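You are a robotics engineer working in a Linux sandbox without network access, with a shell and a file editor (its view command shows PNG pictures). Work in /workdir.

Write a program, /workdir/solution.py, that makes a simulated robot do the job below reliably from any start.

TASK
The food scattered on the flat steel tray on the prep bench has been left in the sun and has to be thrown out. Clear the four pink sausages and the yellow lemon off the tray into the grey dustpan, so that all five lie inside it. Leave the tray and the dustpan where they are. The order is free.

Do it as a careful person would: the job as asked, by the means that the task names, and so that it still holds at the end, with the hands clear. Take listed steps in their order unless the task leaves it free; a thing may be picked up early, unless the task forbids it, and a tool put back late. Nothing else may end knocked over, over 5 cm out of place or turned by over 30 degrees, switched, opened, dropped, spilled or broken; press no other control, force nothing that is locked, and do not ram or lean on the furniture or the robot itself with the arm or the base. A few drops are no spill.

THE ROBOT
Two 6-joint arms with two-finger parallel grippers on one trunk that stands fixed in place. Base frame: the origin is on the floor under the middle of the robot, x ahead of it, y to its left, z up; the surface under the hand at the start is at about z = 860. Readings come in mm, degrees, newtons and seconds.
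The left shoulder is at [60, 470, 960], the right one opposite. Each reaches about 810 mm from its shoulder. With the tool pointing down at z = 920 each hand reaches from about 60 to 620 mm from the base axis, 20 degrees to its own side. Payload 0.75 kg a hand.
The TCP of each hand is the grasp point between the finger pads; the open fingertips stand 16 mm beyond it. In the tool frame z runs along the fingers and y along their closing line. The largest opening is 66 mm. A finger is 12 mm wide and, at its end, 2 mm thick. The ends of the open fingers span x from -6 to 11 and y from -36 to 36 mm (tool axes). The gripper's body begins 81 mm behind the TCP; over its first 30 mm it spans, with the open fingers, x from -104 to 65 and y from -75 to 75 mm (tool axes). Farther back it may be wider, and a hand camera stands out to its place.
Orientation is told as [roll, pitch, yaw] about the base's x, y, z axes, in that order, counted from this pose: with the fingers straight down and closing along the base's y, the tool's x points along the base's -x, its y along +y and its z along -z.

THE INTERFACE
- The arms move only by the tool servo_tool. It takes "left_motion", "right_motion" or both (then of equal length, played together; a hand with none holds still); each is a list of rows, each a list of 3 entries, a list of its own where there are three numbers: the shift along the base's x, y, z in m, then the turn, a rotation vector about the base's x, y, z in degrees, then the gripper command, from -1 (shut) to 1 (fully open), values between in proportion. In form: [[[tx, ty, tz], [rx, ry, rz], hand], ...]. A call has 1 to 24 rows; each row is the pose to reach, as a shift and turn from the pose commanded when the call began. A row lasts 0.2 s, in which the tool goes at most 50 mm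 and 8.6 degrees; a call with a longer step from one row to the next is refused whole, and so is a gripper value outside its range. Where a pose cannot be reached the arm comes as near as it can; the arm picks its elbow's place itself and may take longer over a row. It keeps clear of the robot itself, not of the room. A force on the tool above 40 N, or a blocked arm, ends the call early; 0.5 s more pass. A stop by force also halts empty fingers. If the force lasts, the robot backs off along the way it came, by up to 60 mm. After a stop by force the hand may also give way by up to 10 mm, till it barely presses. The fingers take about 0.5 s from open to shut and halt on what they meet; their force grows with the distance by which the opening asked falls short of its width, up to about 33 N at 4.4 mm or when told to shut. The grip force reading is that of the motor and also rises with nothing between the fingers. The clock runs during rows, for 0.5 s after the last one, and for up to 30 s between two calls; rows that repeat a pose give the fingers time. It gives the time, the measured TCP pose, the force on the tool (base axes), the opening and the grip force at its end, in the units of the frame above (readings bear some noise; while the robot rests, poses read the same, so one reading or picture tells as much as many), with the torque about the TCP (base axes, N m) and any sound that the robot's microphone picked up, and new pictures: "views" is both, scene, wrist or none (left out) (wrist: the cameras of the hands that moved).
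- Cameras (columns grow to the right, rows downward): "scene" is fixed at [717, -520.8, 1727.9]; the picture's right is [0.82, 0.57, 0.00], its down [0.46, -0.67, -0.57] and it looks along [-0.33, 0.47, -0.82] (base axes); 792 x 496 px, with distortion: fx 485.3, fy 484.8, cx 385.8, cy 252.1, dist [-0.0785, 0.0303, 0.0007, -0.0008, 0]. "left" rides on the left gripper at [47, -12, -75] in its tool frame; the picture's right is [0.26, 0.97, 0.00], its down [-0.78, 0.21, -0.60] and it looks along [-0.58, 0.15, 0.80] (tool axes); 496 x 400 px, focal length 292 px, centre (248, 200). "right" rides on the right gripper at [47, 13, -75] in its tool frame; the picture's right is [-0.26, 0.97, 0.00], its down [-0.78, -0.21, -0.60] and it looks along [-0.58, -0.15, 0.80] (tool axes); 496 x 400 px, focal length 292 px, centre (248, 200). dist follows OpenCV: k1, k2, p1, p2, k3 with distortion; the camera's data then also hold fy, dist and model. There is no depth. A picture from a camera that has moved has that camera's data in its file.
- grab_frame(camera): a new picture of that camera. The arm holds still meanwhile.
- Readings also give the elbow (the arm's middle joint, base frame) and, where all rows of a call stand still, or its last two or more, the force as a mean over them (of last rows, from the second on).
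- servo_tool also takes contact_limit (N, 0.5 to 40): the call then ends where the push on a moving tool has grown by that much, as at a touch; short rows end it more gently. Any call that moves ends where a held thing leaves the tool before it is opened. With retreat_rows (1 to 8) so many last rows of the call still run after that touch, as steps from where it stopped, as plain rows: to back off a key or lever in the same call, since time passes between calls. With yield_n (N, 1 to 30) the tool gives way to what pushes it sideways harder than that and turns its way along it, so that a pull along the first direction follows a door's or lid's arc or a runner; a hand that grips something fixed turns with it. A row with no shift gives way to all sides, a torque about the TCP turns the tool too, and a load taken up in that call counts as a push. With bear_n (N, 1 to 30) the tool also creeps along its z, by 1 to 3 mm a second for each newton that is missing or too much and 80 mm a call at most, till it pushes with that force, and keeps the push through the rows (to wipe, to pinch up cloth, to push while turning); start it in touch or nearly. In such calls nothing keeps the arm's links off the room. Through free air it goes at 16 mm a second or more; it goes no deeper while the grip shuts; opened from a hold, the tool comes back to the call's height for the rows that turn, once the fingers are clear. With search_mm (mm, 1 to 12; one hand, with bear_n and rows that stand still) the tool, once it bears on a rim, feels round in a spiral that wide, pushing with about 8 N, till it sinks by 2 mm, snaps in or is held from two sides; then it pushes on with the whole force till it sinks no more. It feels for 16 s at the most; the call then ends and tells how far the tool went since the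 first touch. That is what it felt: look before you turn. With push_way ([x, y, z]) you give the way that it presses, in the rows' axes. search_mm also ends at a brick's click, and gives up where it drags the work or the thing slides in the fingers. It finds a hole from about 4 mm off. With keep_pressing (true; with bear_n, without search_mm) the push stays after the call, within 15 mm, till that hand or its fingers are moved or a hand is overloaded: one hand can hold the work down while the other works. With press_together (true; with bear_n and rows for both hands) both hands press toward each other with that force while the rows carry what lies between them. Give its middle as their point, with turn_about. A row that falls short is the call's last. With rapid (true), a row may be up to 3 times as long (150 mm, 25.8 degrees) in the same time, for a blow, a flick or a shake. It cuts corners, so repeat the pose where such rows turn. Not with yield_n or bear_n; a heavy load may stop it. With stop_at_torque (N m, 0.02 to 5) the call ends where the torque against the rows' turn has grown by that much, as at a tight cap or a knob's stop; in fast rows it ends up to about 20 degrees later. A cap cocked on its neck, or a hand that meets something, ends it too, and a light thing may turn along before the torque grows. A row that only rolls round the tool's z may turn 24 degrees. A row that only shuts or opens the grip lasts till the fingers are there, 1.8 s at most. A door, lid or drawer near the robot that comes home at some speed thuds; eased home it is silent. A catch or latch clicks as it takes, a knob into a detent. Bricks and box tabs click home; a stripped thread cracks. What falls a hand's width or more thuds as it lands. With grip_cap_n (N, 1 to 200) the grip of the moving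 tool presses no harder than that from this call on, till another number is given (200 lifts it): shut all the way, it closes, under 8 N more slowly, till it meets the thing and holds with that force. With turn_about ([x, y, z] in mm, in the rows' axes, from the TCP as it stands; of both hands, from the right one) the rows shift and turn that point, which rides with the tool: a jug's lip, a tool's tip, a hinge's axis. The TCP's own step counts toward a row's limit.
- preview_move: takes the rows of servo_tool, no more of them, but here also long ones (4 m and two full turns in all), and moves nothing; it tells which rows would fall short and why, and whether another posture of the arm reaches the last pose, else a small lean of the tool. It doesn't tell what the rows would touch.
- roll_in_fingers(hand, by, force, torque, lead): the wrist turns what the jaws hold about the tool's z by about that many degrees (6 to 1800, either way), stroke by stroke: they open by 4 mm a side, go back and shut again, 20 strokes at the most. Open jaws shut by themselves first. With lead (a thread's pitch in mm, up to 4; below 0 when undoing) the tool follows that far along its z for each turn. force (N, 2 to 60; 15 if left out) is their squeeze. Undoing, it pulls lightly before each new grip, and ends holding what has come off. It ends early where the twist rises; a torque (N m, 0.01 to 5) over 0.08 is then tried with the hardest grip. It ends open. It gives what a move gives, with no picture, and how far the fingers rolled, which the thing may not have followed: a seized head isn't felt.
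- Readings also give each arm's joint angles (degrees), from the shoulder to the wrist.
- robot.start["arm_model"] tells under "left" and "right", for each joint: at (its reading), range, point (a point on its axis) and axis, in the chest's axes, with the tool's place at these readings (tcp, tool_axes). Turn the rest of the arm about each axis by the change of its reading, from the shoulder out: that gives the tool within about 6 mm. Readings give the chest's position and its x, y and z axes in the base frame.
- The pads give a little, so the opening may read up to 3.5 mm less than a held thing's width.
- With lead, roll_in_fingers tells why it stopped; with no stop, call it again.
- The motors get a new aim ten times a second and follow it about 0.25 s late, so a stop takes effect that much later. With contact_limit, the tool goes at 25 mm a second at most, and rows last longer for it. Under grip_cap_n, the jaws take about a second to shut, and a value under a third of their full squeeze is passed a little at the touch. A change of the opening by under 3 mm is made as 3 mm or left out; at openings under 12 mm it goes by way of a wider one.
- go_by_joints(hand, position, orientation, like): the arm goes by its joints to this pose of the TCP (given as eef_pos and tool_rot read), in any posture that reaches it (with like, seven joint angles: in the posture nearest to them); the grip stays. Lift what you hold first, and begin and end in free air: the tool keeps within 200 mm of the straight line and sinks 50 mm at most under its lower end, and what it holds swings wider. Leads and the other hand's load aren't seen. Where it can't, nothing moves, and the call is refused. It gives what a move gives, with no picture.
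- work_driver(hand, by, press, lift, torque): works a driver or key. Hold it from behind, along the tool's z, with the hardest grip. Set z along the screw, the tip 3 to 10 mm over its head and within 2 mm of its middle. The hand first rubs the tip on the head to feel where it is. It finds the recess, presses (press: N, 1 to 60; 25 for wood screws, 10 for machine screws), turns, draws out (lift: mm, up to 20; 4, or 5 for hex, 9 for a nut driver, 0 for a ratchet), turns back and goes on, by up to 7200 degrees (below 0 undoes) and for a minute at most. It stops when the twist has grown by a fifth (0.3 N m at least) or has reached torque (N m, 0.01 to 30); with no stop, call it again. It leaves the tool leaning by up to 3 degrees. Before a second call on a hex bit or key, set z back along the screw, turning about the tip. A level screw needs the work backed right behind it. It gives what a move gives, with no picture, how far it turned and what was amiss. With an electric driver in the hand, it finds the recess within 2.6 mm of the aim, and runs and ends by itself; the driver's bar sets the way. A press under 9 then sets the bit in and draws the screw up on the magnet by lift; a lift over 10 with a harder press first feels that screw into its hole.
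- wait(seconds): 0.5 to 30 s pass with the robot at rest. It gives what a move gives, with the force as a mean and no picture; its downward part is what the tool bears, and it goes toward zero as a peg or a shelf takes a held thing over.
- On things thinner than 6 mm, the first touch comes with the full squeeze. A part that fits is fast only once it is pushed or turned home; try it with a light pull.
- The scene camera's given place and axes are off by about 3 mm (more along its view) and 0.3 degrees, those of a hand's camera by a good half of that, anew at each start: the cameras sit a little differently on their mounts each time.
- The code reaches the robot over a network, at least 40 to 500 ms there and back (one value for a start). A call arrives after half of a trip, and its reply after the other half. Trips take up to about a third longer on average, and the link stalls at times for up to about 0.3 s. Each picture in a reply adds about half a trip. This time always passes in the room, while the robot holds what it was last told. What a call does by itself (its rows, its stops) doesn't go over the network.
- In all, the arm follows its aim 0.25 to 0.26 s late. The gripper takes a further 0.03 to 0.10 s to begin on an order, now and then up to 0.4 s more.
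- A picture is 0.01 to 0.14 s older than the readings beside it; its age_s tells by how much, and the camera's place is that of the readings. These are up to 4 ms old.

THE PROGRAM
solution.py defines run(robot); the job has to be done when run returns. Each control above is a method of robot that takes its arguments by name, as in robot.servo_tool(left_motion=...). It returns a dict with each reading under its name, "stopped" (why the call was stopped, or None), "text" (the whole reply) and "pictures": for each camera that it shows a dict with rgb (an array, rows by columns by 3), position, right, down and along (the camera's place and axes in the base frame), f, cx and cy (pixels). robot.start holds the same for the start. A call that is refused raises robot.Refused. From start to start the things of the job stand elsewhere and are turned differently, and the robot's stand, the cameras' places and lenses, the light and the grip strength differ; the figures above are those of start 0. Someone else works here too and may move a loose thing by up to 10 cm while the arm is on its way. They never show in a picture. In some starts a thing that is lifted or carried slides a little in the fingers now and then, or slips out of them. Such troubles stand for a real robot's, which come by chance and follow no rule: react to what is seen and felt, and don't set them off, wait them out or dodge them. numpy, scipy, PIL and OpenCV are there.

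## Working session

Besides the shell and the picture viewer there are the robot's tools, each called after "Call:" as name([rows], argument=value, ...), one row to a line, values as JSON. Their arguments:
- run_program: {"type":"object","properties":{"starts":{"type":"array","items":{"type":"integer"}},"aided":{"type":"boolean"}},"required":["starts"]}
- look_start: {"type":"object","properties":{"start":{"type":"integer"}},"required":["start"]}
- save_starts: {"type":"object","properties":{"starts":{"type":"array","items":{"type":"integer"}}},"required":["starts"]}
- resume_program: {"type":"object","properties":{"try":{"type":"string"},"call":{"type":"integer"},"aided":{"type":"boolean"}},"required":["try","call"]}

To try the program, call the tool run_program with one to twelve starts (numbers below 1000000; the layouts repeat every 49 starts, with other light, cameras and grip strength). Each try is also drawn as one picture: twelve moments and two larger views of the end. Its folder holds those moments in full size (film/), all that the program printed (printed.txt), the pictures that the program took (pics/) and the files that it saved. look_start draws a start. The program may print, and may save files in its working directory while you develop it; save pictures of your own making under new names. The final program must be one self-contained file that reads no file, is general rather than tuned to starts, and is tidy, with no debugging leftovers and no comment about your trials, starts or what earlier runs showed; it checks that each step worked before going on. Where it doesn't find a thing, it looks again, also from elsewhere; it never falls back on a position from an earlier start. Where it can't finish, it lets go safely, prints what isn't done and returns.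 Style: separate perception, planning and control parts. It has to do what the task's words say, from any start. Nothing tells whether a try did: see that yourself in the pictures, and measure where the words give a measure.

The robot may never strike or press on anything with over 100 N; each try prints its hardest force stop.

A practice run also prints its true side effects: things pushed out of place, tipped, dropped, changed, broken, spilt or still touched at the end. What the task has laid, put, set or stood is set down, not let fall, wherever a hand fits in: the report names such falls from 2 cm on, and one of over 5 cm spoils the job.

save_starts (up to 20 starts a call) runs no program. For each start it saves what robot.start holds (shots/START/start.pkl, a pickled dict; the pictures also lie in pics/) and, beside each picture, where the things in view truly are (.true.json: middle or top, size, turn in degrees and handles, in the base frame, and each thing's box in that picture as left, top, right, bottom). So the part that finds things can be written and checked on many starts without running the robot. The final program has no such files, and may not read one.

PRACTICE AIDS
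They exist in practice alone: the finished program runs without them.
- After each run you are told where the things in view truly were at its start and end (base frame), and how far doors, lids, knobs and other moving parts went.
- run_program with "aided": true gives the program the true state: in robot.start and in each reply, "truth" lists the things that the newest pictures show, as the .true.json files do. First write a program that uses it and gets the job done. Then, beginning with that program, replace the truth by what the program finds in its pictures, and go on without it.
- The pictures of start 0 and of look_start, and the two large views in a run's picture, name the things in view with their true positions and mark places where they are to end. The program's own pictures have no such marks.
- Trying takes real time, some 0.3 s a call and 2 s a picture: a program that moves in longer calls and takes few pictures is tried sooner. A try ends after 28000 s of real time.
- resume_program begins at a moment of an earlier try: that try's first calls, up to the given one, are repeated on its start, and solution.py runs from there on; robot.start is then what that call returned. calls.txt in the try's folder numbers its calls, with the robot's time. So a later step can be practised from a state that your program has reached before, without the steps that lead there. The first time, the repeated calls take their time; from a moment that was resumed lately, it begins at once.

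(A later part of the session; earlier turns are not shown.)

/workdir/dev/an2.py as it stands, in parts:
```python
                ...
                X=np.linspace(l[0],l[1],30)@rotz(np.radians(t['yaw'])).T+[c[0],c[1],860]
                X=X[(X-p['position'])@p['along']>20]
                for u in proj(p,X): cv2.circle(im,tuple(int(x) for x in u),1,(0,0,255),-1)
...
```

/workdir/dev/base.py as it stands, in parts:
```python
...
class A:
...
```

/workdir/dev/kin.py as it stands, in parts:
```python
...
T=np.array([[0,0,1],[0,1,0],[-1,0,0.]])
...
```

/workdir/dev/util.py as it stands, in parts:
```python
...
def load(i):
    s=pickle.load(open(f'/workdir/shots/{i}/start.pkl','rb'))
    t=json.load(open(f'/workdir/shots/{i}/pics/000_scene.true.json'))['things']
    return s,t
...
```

View /workdir/dev/m0.png

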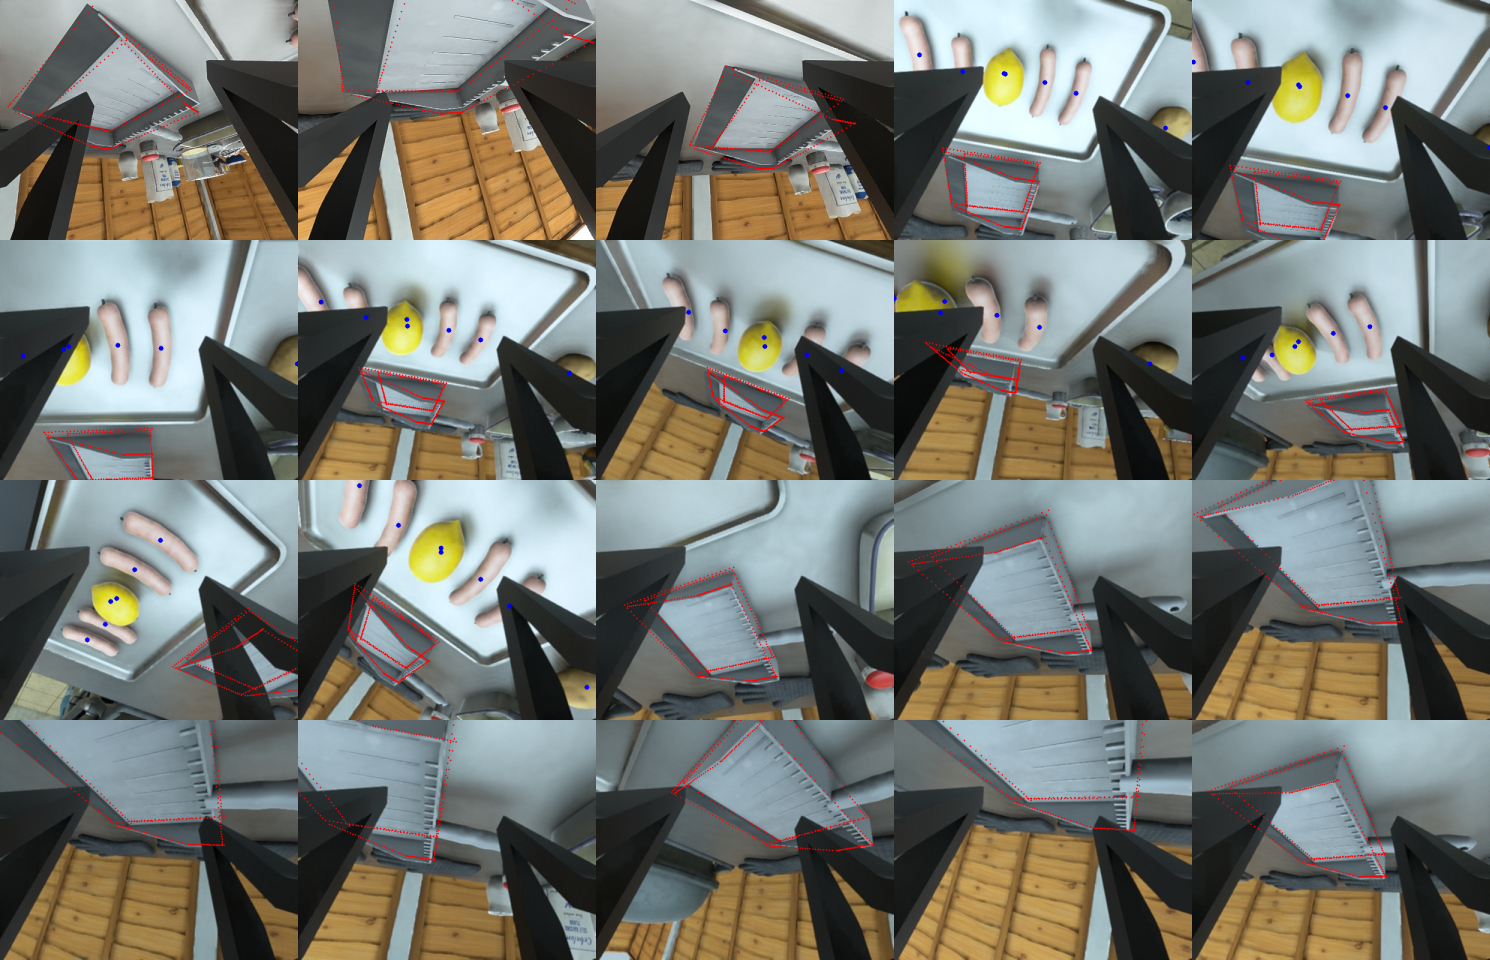

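```bash
cd /workdir/dev; cat > eng0.py <<'E'
import numpy as np, cv2
from scipy.spatial.transform import Rotation as Rot
from scipy.ndimage import map_coordinates
GREY,PINK,YELLOW=0,1,2
def unit(v): return v/np.maximum(np.linalg.norm(v,axis=-1,keepdims=True),1e-9)
def rotz(a): c,s=np.cos(a),np.sin(a); return np.array([[c,-s,0],[s,c,0],[0,0,1]])
class View:
    def __init__(s,p,hand):
        s.eye=np.array(p['position'],float); s.axes=Rot.from_matrix(np.array([p['right'],p['down'],p['along']])).as_matrix()
        s.f=np.array([p['f'],p.get('fy',p['f'])]); s.c=np.array([p['cx'],p['cy']]); s.dist=p.get('dist'); s.rgb=p['rgb']
        im=cv2.GaussianBlur(p['rgb'].astype(np.float32),(0,0),0.8)
        r,g,b=im[...,0],im[...,1],im[...,2]
        a1=np.log((r+4)/(g+4));a2=np.log((b+4)/(g+4))
        m=(im.min(-1)>70)&(im.max(-1)<250)&(abs(a1)<0.2)&(abs(a2)<0.13)
        fade=np.clip((255-g)/20,0,1)
        r=r*np.exp(-np.median(a1[m])*fade);b=b*np.exp(-np.median(a2[m])*fade)
        s.sig=[np.log((r+g+b)/3+10)/0.3,np.maximum(r-g-0.4*np.maximum(g-b,0),0)/25,np.maximum(np.minimum(r,g)-b,0)/80]
        s.ok=np.ones(g.shape,np.uint8)
        if hand:
            dark=cv2.morphologyEx((im.max(-1)<52).astype(np.uint8),cv2.MORPH_OPEN,np.ones((5,5)))
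            dark[:90]=0
            s.ok=1-cv2.dilate(dark,np.ones((9,9)))
        s.ok[:3]=s.ok[-3:]=0;s.ok[:,:3]=s.ok[:,-3:]=0
    def pix(s,q):
        z=np.maximum(q[...,2],1e-3);x=q[...,0]/z;y=q[...,1]/z
        if s.dist is not None:
            k1,k2,p1,p2,k3=s.dist; r=np.minimum(x*x+y*y,2); g=1+k1*r+k2*r*r+k3*r**3
            x,y=x*g+2*p1*x*y+p2*(r+2*x*x), y*g+p1*(r+2*y*y)+2*p2*x*y
        return np.stack([x,y],-1)*s.f+s.c
    def project(s,X,eye=None,axes=None):
        return s.pix((X-(s.eye if eye is None else eye))@(s.axes if axes is None else axes).T)
    def usable(s,uv):
        h,w=s.ok.shape;u=np.clip(np.rint(uv[...,0]),0,w-1).astype(int);v=np.clip(np.rint(uv[...,1]),0,h-1).astype(int)
        return s.ok[v,u]>0
    def sample(s,ch,uv): return map_coordinates(s.sig[ch],[uv[...,1],uv[...,0]],order=1,mode='nearest')
    def edges(s,uv,n,ch,reach):
        k=np.arange(-reach-2,reach+3)
        pts=uv[:,None]+k[None,:,None]*n[:,None]
        prof=np.zeros(pts.shape[:2])
        for c in set(ch): prof[ch==c]=s.sample(c,pts[ch==c])
        g=(prof[:,:-2]-prof[:,2:])
        g=g*s.usable(pts[:,1:-1])
        w=g[:,1:-1]*(1-0.5*(k[2:-2]/(reach+1))**2)
        w=np.where((g[:,1:-1]>=g[:,:-2])&(g[:,1:-1]>=g[:,2:]),w,0)
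        i=w.argmax(1)+1;j=np.arange(len(uv))
        a,b,c=g[j,i-1],g[j,i],g[j,i+1]
        off=k[1:-1][i]+np.clip(0.5*(a-c)/np.minimum(a-2*b+c,-1e-6),-.5,.5)
        st=np.where((w.max(1)>0)&s.usable(pts[j,i])&s.usable(pts[j,i+2])&s.usable(uv),b,0)
        return off,st
class Solid:
    def __init__(s,x,rho,bend,ch):
        s.x=np.array(x,float);s.rho=np.array(rho,float);s.ch=ch
        y=bend*(s.x**2-0.5*np.max(s.x**2)*0.75)
        s.c=np.stack([s.x,y,0*y],-1); s.t=unit(np.stack([1+0*y,2*bend*s.x,0*y],-1))
        s.e1=np.cross([0,0,1],s.t);s.e2=np.tile([0,0,1.],(len(y),1))
        d=unit(np.stack([np.gradient(s.x),np.gradient(s.rho)],-1)); s.cb=d[:,0];s.sb=-d[:,1]
    def outline(s,E):
        d=E-s.c;a=(d*s.e1).sum(-1);b=(d*s.e2).sum(-1);A=np.hypot(a,b)
        q=(s.rho-s.sb/np.maximum(s.cb,1e-3)*(d*s.t).sum(-1))/A;ok=abs(q)<1
        P=[];N=[];I=[]
        for sg in(-1,1):
            ph=np.arctan2(b,a)+sg*np.arccos(np.clip(q,-1,1))
            e=np.cos(ph)[:,None]*s.e1+np.sin(ph)[:,None]*s.e2
            P.append((s.c+s.rho[:,None]*e)[ok]);N.append((s.cb[:,None]*e+s.sb[:,None]*s.t)[ok]);I.append(np.nonzero(ok)[0])
        return np.vstack(P),np.vstack(N),np.concatenate(I)
    def hides(s,E,P):
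        r=P-E;L=np.linalg.norm(r,axis=-1);r=r/L[:,None]
        d=s.c-E;t=r@d.T;dist=np.sqrt(np.maximum((d*d).sum(-1)[None]-t*t,0))
        rad=np.minimum(s.rho*s.cb,np.minimum(s.x-s.x[0],s.x[-1]-s.x))
        return ((dist<rad-0.7)&(t<L[:,None])).any(1)
def sausage(half=57,r=12,cap=12,bend=0.0035):
    b=np.radians(np.arange(4,90,12.))
    xe=half-cap+cap*np.cos(b);re=r*np.sin(b);xm=np.linspace(-(half-cap),half-cap,23)
    return Solid(np.r_[-xe,xm,xe[::-1]],np.r_[re,r+0*xm,re[::-1]],bend,PINK)
def lemon(a0=-38,a1=38,r=28.7,p0=2.0,p1=2.0,mid=2):
    b=np.radians(np.arange(3,90,4.5))
    x0=mid+(a0-mid)*np.cos(b)**(2/p0);x1=mid+(a1-mid)*np.cos(b)**(2/p1)
    return Solid(np.r_[x0,x1[::-1]],np.r_[r*np.sin(b)**(2/p0),(r*np.sin(b)**(2/p1))[::-1]],0,YELLOW)
class Pan:
    ch=GREY
    def __init__(s,front=171.5,lip=123,back=-49,half=122.5,top=50,knee=5,lipz=6,floor=3,t=3,end=160,endz=8,liph=120):
        s.__dict__.update(locals());h=half;i=h-t;bi=back+t
        E=[]
        def add(a,b,inward,face):
            a=np.array(a,float);b=np.array(b,float);n=max(2,int(np.linalg.norm(b-a)/1e9+0)+s.count(len(E)))
            E.append((np.linspace(a,b,n+2)[1:-1],np.tile(inward,(n,1)),np.tile(face,(n,1)),np.full(n,len(E))))
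        up=[0,0,1]
        add([front,-liph,0.5],[front,liph,0.5],[-1,0,0],up); add([lip,-i,lipz],[lip,i,lipz],[1,0,0],up)
        add([bi,-i,floor],[bi,i,floor],up,[1,0,0]); add([bi,-i,top],[bi,i,top],[0,0,-1],[1,0,0])
        add([back,-h,0],[back,h,0],up,[-1,0,0]); add([back,-h,top],[back,h,top],[0,0,-1],[-1,0,0])
        for g in(-1,1):
            for v,f,z,u1 in((i,-g,floor,lip),(h,g,0,end)):
                add([back,g*v,z],[u1,g*v,z],up,[0,f,0]); add([back,g*v,top],[knee,g*v,top],[0,0,-1],[0,f,0]); add([knee,g*v,top],[end,g*v,endz],[0,0,-1],[0,f,0])
        s.P,s.N,s.F,s.I=[np.concatenate(x) for x in zip(*E)]
    @staticmethod
    def count(k): return 24 if k<6 else (16,6,16)[k%3]
    def outline(s,E):
        ok=((E-s.P)*s.F).sum(-1)>0.05*np.linalg.norm(E-s.P,axis=-1)
        return s.P[ok],s.N[ok].astype(float),np.nonzero(ok)[0]
    def height(s,u): return np.interp(u,[s.knee,s.end],[s.top,s.endz])
    def hides(s,E,P):
        r=E-P;out=np.zeros(len(P),bool)
        for ax,v in((0,s.back+s.t/2),(1,s.half-s.t/2),(1,-s.half+s.t/2)):
            k=(v-P[:,ax])/np.where(abs(r[:,ax])<1e-6,1e-6,r[:,ax]);X=P+k[:,None]*r
            out|=(k>0)&(k<1)&(X[:,0]>s.back-1)&(X[:,0]<s.end)&(abs(X[:,1])<s.half+1)&(X[:,2]<s.height(X[:,0])+1)&(abs(P[:,ax]-v)>s.t)
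        return out
def world_outline(things,eye):
    out=[]
    for k,(m,c,R) in enumerate(things):
        P,N,I=m.outline((eye-c)@R);P=P@R.T+c;N=N@R.T;ok=np.ones(len(P),bool)
        for m2,c2,R2 in things: ok&=~m2.hides((eye-c2)@R2,(P-c2)@R2)
        out.append((P[ok],N[ok],np.full(ok.sum(),m.ch),np.full(ok.sum(),k),I[ok]))
    return [np.concatenate(x) for x in zip(*out)]
def normals(v,P,N,eye,axes,ch):
    uv=v.project(P,eye,axes)
    # across-edge direction: perpendicular to the projected tangent for silhouettes
    return uv,unit(v.project(P+0.5*N,eye,axes)-uv)
E
python3 - <<'E'
import re
s=open('/workdir/dev/eng0.py').read()
# use explicit tangents so that the search runs square to each edge
s=s.replace("E.append((np.linspace(a,b,n+2)[1:-1],np.tile(inward,(n,1)),np.tile(face,(n,1)),np.full(n,len(E))))","E.append((np.linspace(a,b,n+2)[1:-1],np.tile(inward,(n,1)),np.tile(face,(n,1)),np.full(n,len(E)),np.tile(unit(b-a),(n,1))))")
s=s.replace("s.P,s.N,s.F,s.I=","s.P,s.N,s.F,s.I,s.T=")
s=s.replace("return s.P[ok],s.N[ok].astype(float),np.nonzero(ok)[0]","n=unit(np.cross(s.T,E-s.P));n=-n*np.sign((n*s.N).sum(-1))[:,None]*-1\n        return s.P[ok],-n[ok],np.nonzero(ok)[0]")
s=s.replace("s.sig=[np.log((r+g+b)/3+10)/0.3,","s.sig=[-np.log((r+g+b)/3+10)/0.3,")
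s=s[:s.index('def normals')]+'''
def normals(v,P,N,eye,axes):
    uv=v.project(P,eye,axes); T=np.cross(N,unit(P-eye))
    t=unit(v.project(P+0.5*T,eye,axes)-uv); n=np.stack([-t[:,1],t[:,0]],-1)
    return uv,n*np.sign(((v.project(P+0.5*N,eye,axes)-uv)*n).sum(-1))[:,None]
def cam_of(v,tcp,x):
    Q=Rot.from_rotvec(x[3:],degrees=True).as_matrix()
    return tcp+x[:3]+Q@(v.eye-tcp),v.axes@Q.T
def coarse(v,things,tcp,x):
    eye,axes=cam_of(v,tcp,x)
    P,N,ch,k,I=world_outline(things,eye); ok=(P-eye)@axes[2]>30;P,N,ch=P[ok],N[ok],ch[ok]
    uv,n=normals(v,P,N,eye,axes); ok=(abs(uv-v.c)<v.c+30).all(-1);uv,n,ch,P=uv[ok],n[ok],ch[ok],P[ok]
    G=[]
    for sg in v.sig:
        b=cv2.GaussianBlur(sg,(0,0),1.5);g=-np.stack([cv2.Sobel(b,-1,1,0),cv2.Sobel(b,-1,0,1)],-1)/4
        g=g/(np.linalg.norm(g,axis=-1,keepdims=True)+0.15)*v.ok[...,None];G.append(cv2.GaussianBlur(g,(0,0),1.5))
    G=np.array(G);a=np.arange(-6,6.1,0.8)
    rv=np.stack(np.meshgrid(a,a,a[::2]),-1).reshape(-1,3)@axes
    Q=Rot.from_rotvec(rv,degrees=True).as_matrix()
    q=(np.einsum('nj,kji->kni',P-tcp-x[:3],Q)-(eye-tcp-x[:3]))@axes.T
    w=v.pix(q);U=np.clip(np.rint(w[...,0]),0,495).astype(int);V=np.clip(np.rint(w[...,1]),0,399).astype(int)
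    sc=(G[ch[None],V,U]*n).sum((-1,-2))*np.exp(-(rv**2).sum(-1)/400)
    return np.r_[x[:3],(Rot.from_rotvec(rv[sc.argmax()],degrees=True)*Rot.from_rotvec(x[3:],degrees=True)).as_rotvec(degrees=True)]
def measure(v,things,eye,axes,reach):
    P,N,ch,k,I=world_outline(things,eye); ok=(P-eye)@axes[2]>30;P,N,ch,k,I=[a[ok] for a in(P,N,ch,k,I)]
    uv,n=normals(v,P,N,eye,axes);ok=v.usable(uv);P,ch,k,I,uv,n=[a[ok] for a in(P,ch,k,I,uv,n)]
    off,st=v.edges(uv,n,ch,reach)
    return P,uv,n,off,np.clip((st-0.08)/0.25,0,1),k,I
def refine(v,things,tcp,x,sig=np.array([10,10,10,4,4,4.])):
    for reach in(16,12,8,6,4,4,3,3):
        eye,axes=cam_of(v,tcp,x);P,uv,n,off,w,k,I=measure(v,things,eye,axes,reach)
        J=np.stack([((v.project(P,*cam_of(v,tcp,x+0.01*e))-uv)*n).sum(-1)/0.01 for e in np.eye(6)],-1)
        d=np.zeros(6)
        for it in range(4):
            W=w/(1+((off-J@d)/(reach/3))**2)/4**2
            H=J.T@(J*W[:,None])+np.diag(sig**-2.);d=np.linalg.solve(H,J.T@(W*off)-x/sig**2)
        x=x+d
    return x,np.sqrt(np.diag(np.linalg.inv(H))),(w*(abs(off)<2)).sum()/max(1,len(w)),len(w)
'''
open('/workdir/dev/eng0.py','w').write(s)
E
cat > an3.py <<'E'
from eng0 import *; import pickle,sys
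np.set_printoptions(precision=1,suppress=True,linewidth=200)
def things_of(T,S,L,Pn,flip=0):
    th=[]
    for t in T:
        c=np.array(t['centre']);R=rotz(np.radians(t.get('yaw',0)))
        if t['name']=='sausage': th.append((S,c,R))
        if t['name']=='lemon': th.append((L,c+[0,0,0.4],R))
        if t['name']=='dustpan': th.append((Pn,np.array([c[0],c[1],860]),R))
    return th
def draw(v,things,eye,axes):
    im=v.rgb[...,::-1].copy();P,uv,n,off,w,k,I=measure(v,things,eye,axes,3)
    for u,ww,o in zip(uv,w,off): cv2.circle(im,tuple(int(round(a*8)) for a in u),10,(0,200,0) if ww>0.3 and abs(o)<2 else (0,0,255),-1,cv2.LINE_AA,3)
    return im
if __name__=='__main__':
    log=pickle.load(open('/workdir/runs/005_start7/log.pkl','rb'))
    th=things_of(log[0]['truth'],sausage(bend=float(sys.argv[1])),lemon(),Pan());out=[]
    for r in log[1:]:
        if not r.get('pictures'): continue
        h=r['hand'];v=View(r['pictures'][h],True);tcp=np.array(r[h+'_eef_pos'])
        x=coarse(v,th,tcp,np.zeros(6));x,sd,q,n=refine(v,th,tcp,x)
        print(h,tcp,x,sd,round(q,2),n)
        out.append(draw(v,th,*cam_of(v,tcp,x)))
    out=[out[i] for i in(0,1,2,4,7,11,13,19,28)]
    cv2.imwrite('m0.png',np.vstack([np.hstack(out[j:j+3]) for j in range(0,9,3)]))
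E
time python3 an3.py -0.0035
```

```text
right [ 280.1  -13.6 1059.4] [ 0.2  0.7 -2.4  1.4 -0.2 -2.3] [0.9 1.8 1.1 0.5 0.2 0.1] 0.81 472
right [287.8 -10.7 984.8] [ 1.3  1.1 -2.6  1.3 -0.2 -2.5] [0.7 1.2 0.9 0.5 0.2 0.1] 0.78 324
right [276.2 -70.5 988.1] [ 0.3  3.3 -2.9  0.8 -0.5 -2.8] [1.3 1.5 2.  0.7 0.5 0.2] 0.83 265
right [ 218.4  -13.8 1010.9] [ 0.7 -0.2 -3.5  2.2  0.1 -2. ] [1.3 1.5 1.  0.5 0.2 0.2] 0.83 367
right [218.3  36.9 982.6] [ 0.7 -0.3 -3.3  2.5  0.5 -1.8] [1.3 1.1 1.2 0.5 0.2 0.2] 0.77 363
right [227.1 -81.3 952.2] [ 2.3  0.1 -2.7  1.8  0.8 -1.9] [3.2 2.3 1.9 1.6 0.5 0.3] 0.68 217
right [ 247.   -92.2 1009.4] [-1.9  3.4 -1.4  1.6  0.2 -2.8] [1.6 1.2 2.1 0.5 0.3 0.2] 0.79 382
right [ 326.6 -103.9 1031.1] [ 1.1 -0.6 -3.5  3.2  0.9 -2.3] [1.2 1.  2.1 0.5 0.3 0.2] 0.69 434
right [ 278.3    4.5 1001.7] [ 0.8 -0.4 -2.2  2.   0.5 -2.2] [1.  1.1 1.  0.4 0.3 0.2] 0.77 371
right [ 453.9 -134.1 1040.6] [ 2.3  2.1  4.2  0.9  0.1 -2.2] [1.6 1.9 2.7 0.6 0.4 0.3] 0.86 227
right [ 499.5  -96.2 1000.4] [ 1.3  2.7  9.8  0.7  0.9 -2.1] [2.  2.4 5.3 0.9 0.7 0.5] 0.87 144
right [530.4 -70.  993.6] [ 2.3  4.4  8.9  1.1  1.  -2.1] [1.5 2.2 4.7 0.8 0.8 0.5] 0.82 131
right [553.5 -51.2 979.1] [ 2.1  5.4 10.7  0.9  1.1 -2.3] [1.2 1.9 3.3 0.8 0.5 0.5] 0.83 128
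right [517.7 -81.9 977. ] [ 1.5  3.   9.7  1.5  0.7 -2. ] [1.9 2.9 4.7 1.  0.8 0.5] 0.88 95
right [513.4 -83.1 998.9] [ 0.9  2.  10.5  1.1  1.6 -2.4] [1.7 1.9 4.2 0.8 0.6 0.4] 0.82 166
right [574.  -33.9 966.3] [ 2.8  4.9 10.9  1.   1.4 -2. ] [1.3 1.7 2.5 0.7 0.5 0.5] 0.81 119
right [ 486.5 -108.1  981.2] [ 0.5  0.9 11.6  0.9  1.1 -2.2] [2.6 2.3 5.5 0.9 0.7 0.6] 0.83 141
left [ 278.6   73.  1058.8] [-4.4  2.7  0.  -0.2  0.9 -0.4] [1.  1.7 1.1 0.5 0.2 0.2] 0.8 466
left [ 287.1   70.  1003.3] [-3.   2.5  0.1 -0.1  0.9 -0.1] [0.9 1.3 1.  0.5 0.2 0.2] 0.71 355
left [277.7 131.4 991.5] [-1.6  2.1  1.8  0.3  1.5 -0.5] [1.4 1.7 2.1 0.8 0.5 0.4] 0.87 233
left [ 219.4   73.3 1010.3] [-3.5  2.8 -4.6  1.1  0.6  0.5] [1.4 1.4 1.3 0.4 0.2 0.2] 0.78 358
left [218.8  22.2 985.8] [ 0.5  3.6 -5.4  1.2  0.2  0.7] [1.2 1.3 1.1 0.5 0.2 0.2] 0.72 348
left [229.5 140.  956.1] [ 0.3  7.1 -1.4  1.5  1.5  0.5] [2.2 1.9 1.7 1.1 0.4 0.6] 0.73 189
left [ 247.1  153.4 1013.8] [-2.5  2.8  0.2  0.6  1.3 -0.1] [1.7 1.3 2.2 0.5 0.3 0.3] 0.66 401
left [ 325.5  162.2 1030.3] [ 0.4  3.1 -1.5 -1.1  1.9 -0.9] [1.2 0.9 2.3 0.5 0.3 0.3] 0.77 387
left [ 278.8   54.7 1001.3] [-2.1  2.1 -2.9  0.6  0.5  0.4] [0.9 1.1 0.9 0.4 0.2 0.2] 0.8 382
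left [ 490.7  182.  1039.1] [-1.8  4.1 -3.  -1.6  0.5 -0.5] [2.3 2.5 5.4 0.6 0.7 0.7] 0.74 148
left [539.5 149.9 992.6] [ 4.2  5.8 -7.5 -2.6  1.3 -0.9] [1.4 1.2 3.7 0.6 0.6 0.5] 0.66 140
left [573.  128.7 989.1] [ 3.1  7.3 -5.4 -2.3  1.3 -0.8] [1.1 0.9 2.8 0.6 0.4 0.4] 0.68 132
left [598.9 112.8 975.8] [ 2.1  1.8 -4.4 -0.9  1.  -0.1] [7.8 1.2 4.7 1.2 1.  1.1] 0.66 85
left [558.1 140.4 975.5] [ 1.  -0.1  0.3  1.   1.9 -0.2] [4.1 8.7 7.8 1.7 1.2 2.3] 0.53 38
left [556.3 138.9 997.8] [ 1.3  3.9 -1.5 -1.4 -0.1 -0.3] [1.2 1.1 2.6 0.4 0.5 0.4] 0.82 135
left [622.6  99.1 965.5] [ 0.3  5.2 -1.7 -0.5  1.1  0. ] [9.2 6.6 5.2 1.  1.2 1.8] 0.71 69
left [528.  160.8 984.7] [ 5.7  4.8 -5.3 -1.9  1.5 -0.8] [1.8 1.4 3.3 0.5 0.5 0.5] 0.6 148
real	0m6.566s
user	0m6.071s
sys	0m0.423s
```

View /workdir/dev/m0.png

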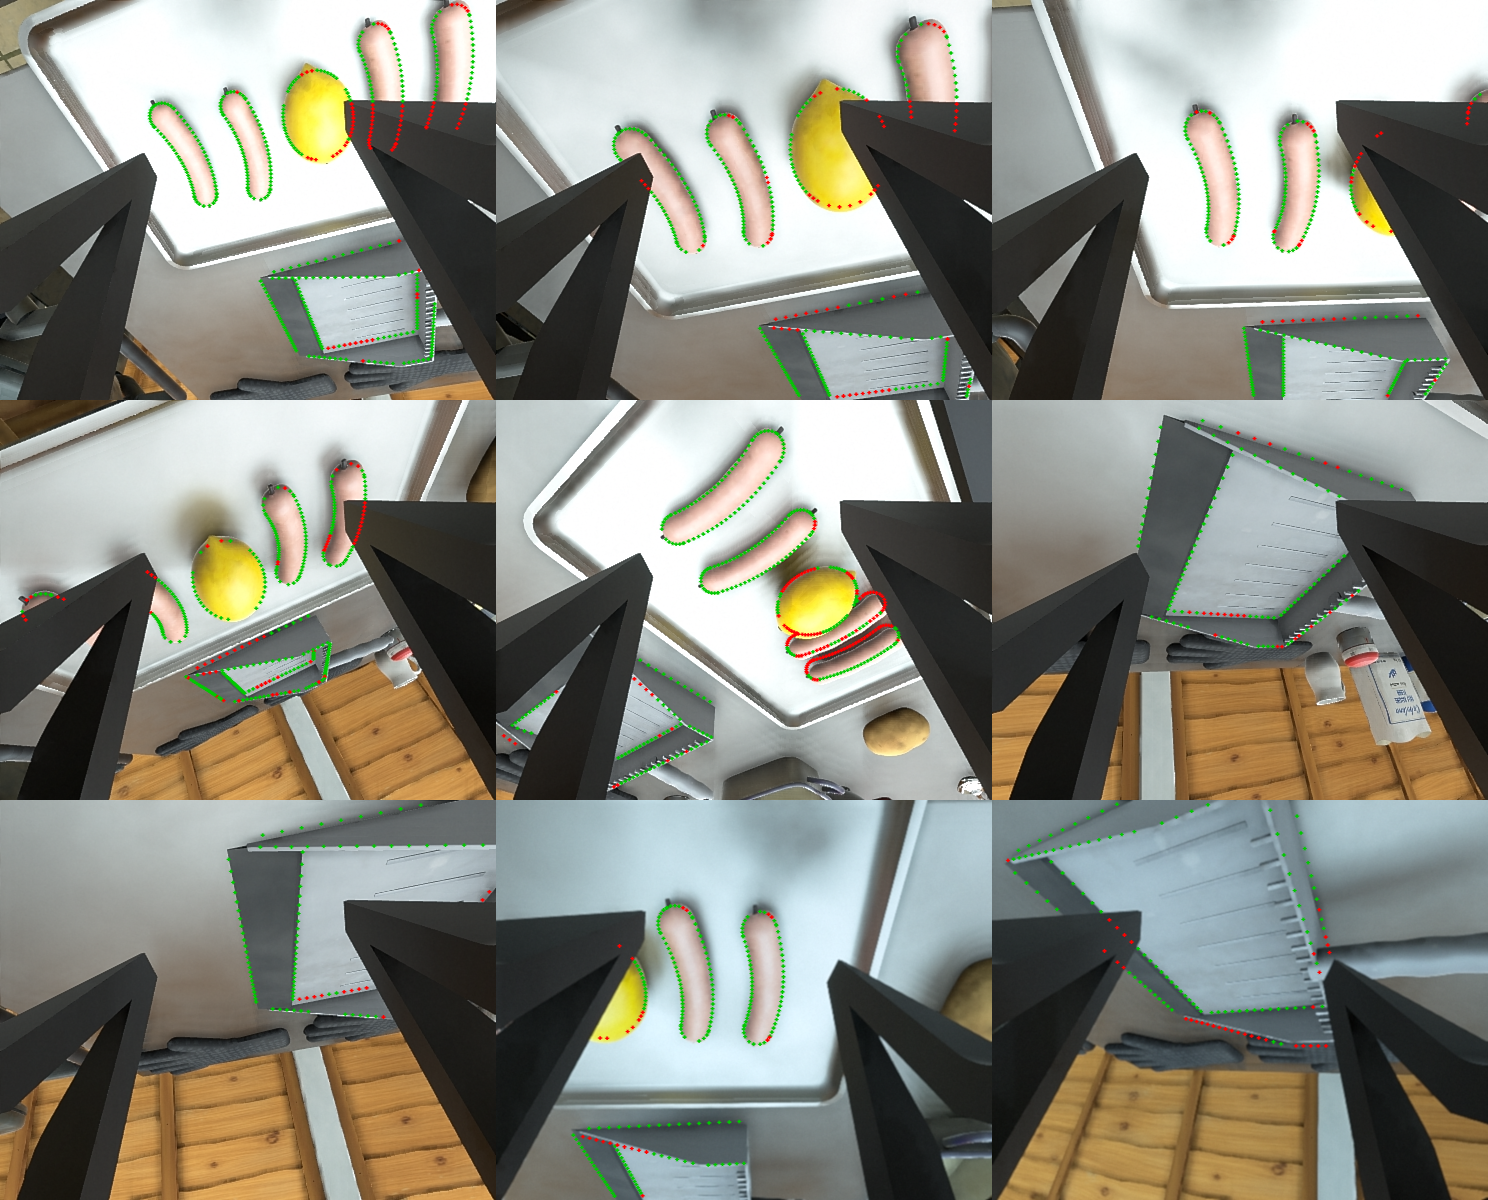

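```bash
cd /workdir/dev; cat > ba.py <<'E'
from an3 import *
from scipy.spatial import cKDTree
from scipy.interpolate import CubicSpline
import eng0
BK=np.radians([0,10,20,35,55,75,90,105,125,145,160,170,180])
def lemon2(rk):
    b=np.radians(np.arange(3,180,4.5));r=CubicSpline(BK,rk)(b)
    return Solid(-r*np.cos(b),r*np.sin(b),0,YELLOW)
par=dict(half=57,r=12,cap=12,bend=-3.5,sy=0,sz=0,lz=0.4,ly=0,
  Pfront=171.5,Plip=123,Pback=-49,Phalf=122.5,Ptop=50,Pknee=5,Plipz=6,Pfloor=3,Pt=3,Pend=160,Pendz=8)
for i,b in enumerate(BK): par[f'l{i}']=1/np.hypot(np.cos(b)/40,np.sin(b)/28.7)
for i in range(4): par.update({f's{i}x':0,f's{i}y':0,f's{i}a':0})
RUNS=(0,2,7)
for r in RUNS: par.update({f'p{r}x':0,f'p{r}y':0,f'p{r}a':0})
names=list(par);p=np.array([par[n] for n in names],float);p0=p.copy()
sig=np.array([0.4 if (n[0] in 'sp' and n[1].isdigit()) else 0.3 if n in('Pfront','Phalf','lz','sz') else 5 for n in names])
def build(p,run,T):
    g=dict(zip(names,p));S=sausage(g['half'],g['r'],g['cap'],g['bend']/1000);L=lemon2([g[f'l{i}'] for i in range(len(BK))])
    Pn=Pan(**{k[1:]:v for k,v in g.items() if k[0]=='P'});th=[]
    for i,t in enumerate(sorted([t for t in T if t['name']=='sausage'],key=lambda t:t['centre'][1])):
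        th.append((S,np.array(t['centre'])+[g[f's{i}x'],g['sy']+g[f's{i}y'],g['sz']],rotz(np.radians(t['yaw']+g[f's{i}a']))))
    for t in T:
        c=np.array(t['centre'])
        if t['name']=='lemon': th.append((L,c+[0,g['ly'],g['lz']],np.eye(3)))
        if t['name']=='dustpan': th.append((Pn,np.array([c[0]+g[f'p{run}x'],c[1]+g[f'p{run}y'],860]),rotz(np.radians(t['yaw']+g[f'p{run}a']))))
    return th
def raw(v,th,eye,axes):
    out=[]
    for m,c,R in th:
        P,N,I=m.outline((eye-c)@R);P=P@R.T+c;N=N@R.T
        out.append(normals(v,P,N,eye,axes)+(I,))
    return out
if __name__=='__main__':
  V=[];TT={}
  for run in RUNS:
    log=pickle.load(open(f'/workdir/runs/005_start{run}/log.pkl','rb'));TT[run]=log[0]['truth'];th=build(p,run,TT[run])
    for r in log[1:]:
        if not r.get('pictures'): continue
        h=r['hand'];v=View(r['pictures'][h],True);tcp=np.array(r[h+'_eef_pos'])
        x=coarse(v,th,tcp,np.zeros(6));x,sd,q,n=refine(v,th,tcp,x)
        r.pop('pictures');V.append([run,v,tcp,x,r,q,sd])
  for it in range(5):
    ths={run:[build(p,run,TT[run])]+[build(p+0.05*e,run,TT[run]) for e in np.eye(len(p))] for run in RUNS}
    H=np.diag(sig**-2.);b=-(p-p0)/sig**2;res=[]
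    for e in V:
        run,v,tcp,x=e[:4];th=ths[run][0]
        x,e[6],e[5],n=refine(v,th,tcp,x);e[3]=x
        if e[5]<0.55 or n<80: continue
        eye,axes=cam_of(v,tcp,x);P,uv,n,off,w,k,I=measure(v,th,eye,axes,6 if it<2 else 4)
        W=w/(1+(off/1.5)**2)/3**2
        Jx=np.stack([((v.project(P,*cam_of(v,tcp,x+0.01*d))-uv)*n).sum(-1)/0.01 for d in np.eye(6)],-1)
        Jp=np.zeros((len(uv),len(p)))
        for j,t2 in enumerate(ths[run][1:]):
            nm=names[j];idx=[5,4] if nm[0] in 'Ppl' else range(4)
            for o in idx:
                if not (k==o).any(): continue
                (u2,n2,I2),=raw(v,[t2[o]],eye,axes)
                if not len(u2): continue
                _,ii=cKDTree(np.c_[u2,I2*50.]).query(np.c_[uv[k==o],I[k==o]*50.])
                Jp[k==o,j]=np.clip(((u2[ii]-uv[k==o])*n[k==o]).sum(-1)/0.05,-15,15)*(I2[ii]==I[k==o])
        s6=np.array([10,10,10,4,4,4.]);A=np.linalg.inv(Jx.T@(Jx*W[:,None])+np.diag(s6**-2.));B=Jp.T@(Jx*W[:,None])
        H+=Jp.T@(Jp*W[:,None])-B@A@B.T;b+=Jp.T@(W*off)-B@A@(Jx.T@(W*off)-x/s6**2);res+=list(abs(off[w>0.5]))
    p=p+np.linalg.solve(H,b);print(it,np.median(res),np.mean([e[5] for e in V]))
  print({n:round(float(a),2) for n,a in zip(names,p)})
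  pickle.dump((p,[(e[0],e[2],e[3],e[4],e[5],e[6]) for e in V]),open('ba.pkl','wb'))
  out=[draw(e[1],build(p,e[0],TT[e[0]]),*cam_of(e[1],e[2],e[3])) for e in [V[i] for i in(1,12,20,36,47,62)]]
  cv2.imwrite('m0.png',np.vstack([np.hstack(out[j:j+3]) for j in range(0,6,3)]))
E
time python3 ba.py
```

```text
0 0.7827896382159681 0.7583059830023712
1 0.3218712782247284 0.8499880034903712
2 0.2530333878006076 0.8515245413843577
3 0.24943594662807456 0.8504885135477841
4 0.2492857285473739 0.8507506742712019
{'half': 57.38, 'r': 11.85, 'cap': 9.86, 'bend': -2.69, 'sy': 0.53, 'sz': 0.42, 'lz': 0.36, 'ly': 0.75, 'Pfront': 171.41, 'Plip': 126.11, 'Pback': -45.54, 'Phalf': 122.71, 'Ptop': 47.99, 'Pknee': 6.04, 'Plipz': 4.88, 'Pfloor': 5.57, 'Pt': 5.05, 'Pend': 158.73, 'Pendz': 3.63, 'l0': 43.58, 'l1': 39.31, 'l2': 36.01, 'l3': 32.14, 'l4': 29.86, 'l5': 28.1, 'l6': 27.92, 'l7': 29.08, 'l8': 32.65, 'l9': 37.03, 'l10': 39.69, 'l11': 40.39, 'l12': 41.63, 's0x': -0.14, 's0y': -0.11, 's0a': -0.12, 's1x': -0.1, 's1y': -0.11, 's1a': 0.04, 's2x': -0.03, 's2y': 0.15, 's2a': 0.17, 's3x': 0.14, 's3y': 0.08, 's3a': 0.18, 'p0x': -0.17, 'p0y': 0.1, 'p0a': -0.17, 'p2x': -0.05, 'p2y': 0.02, 'p2a': 0.13, 'p7x': 0.05, 'p7y': 0.22, 'p7a': -0.2}
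real	0m48.176s
user	1m0.683s
sys	0m1.021s
```

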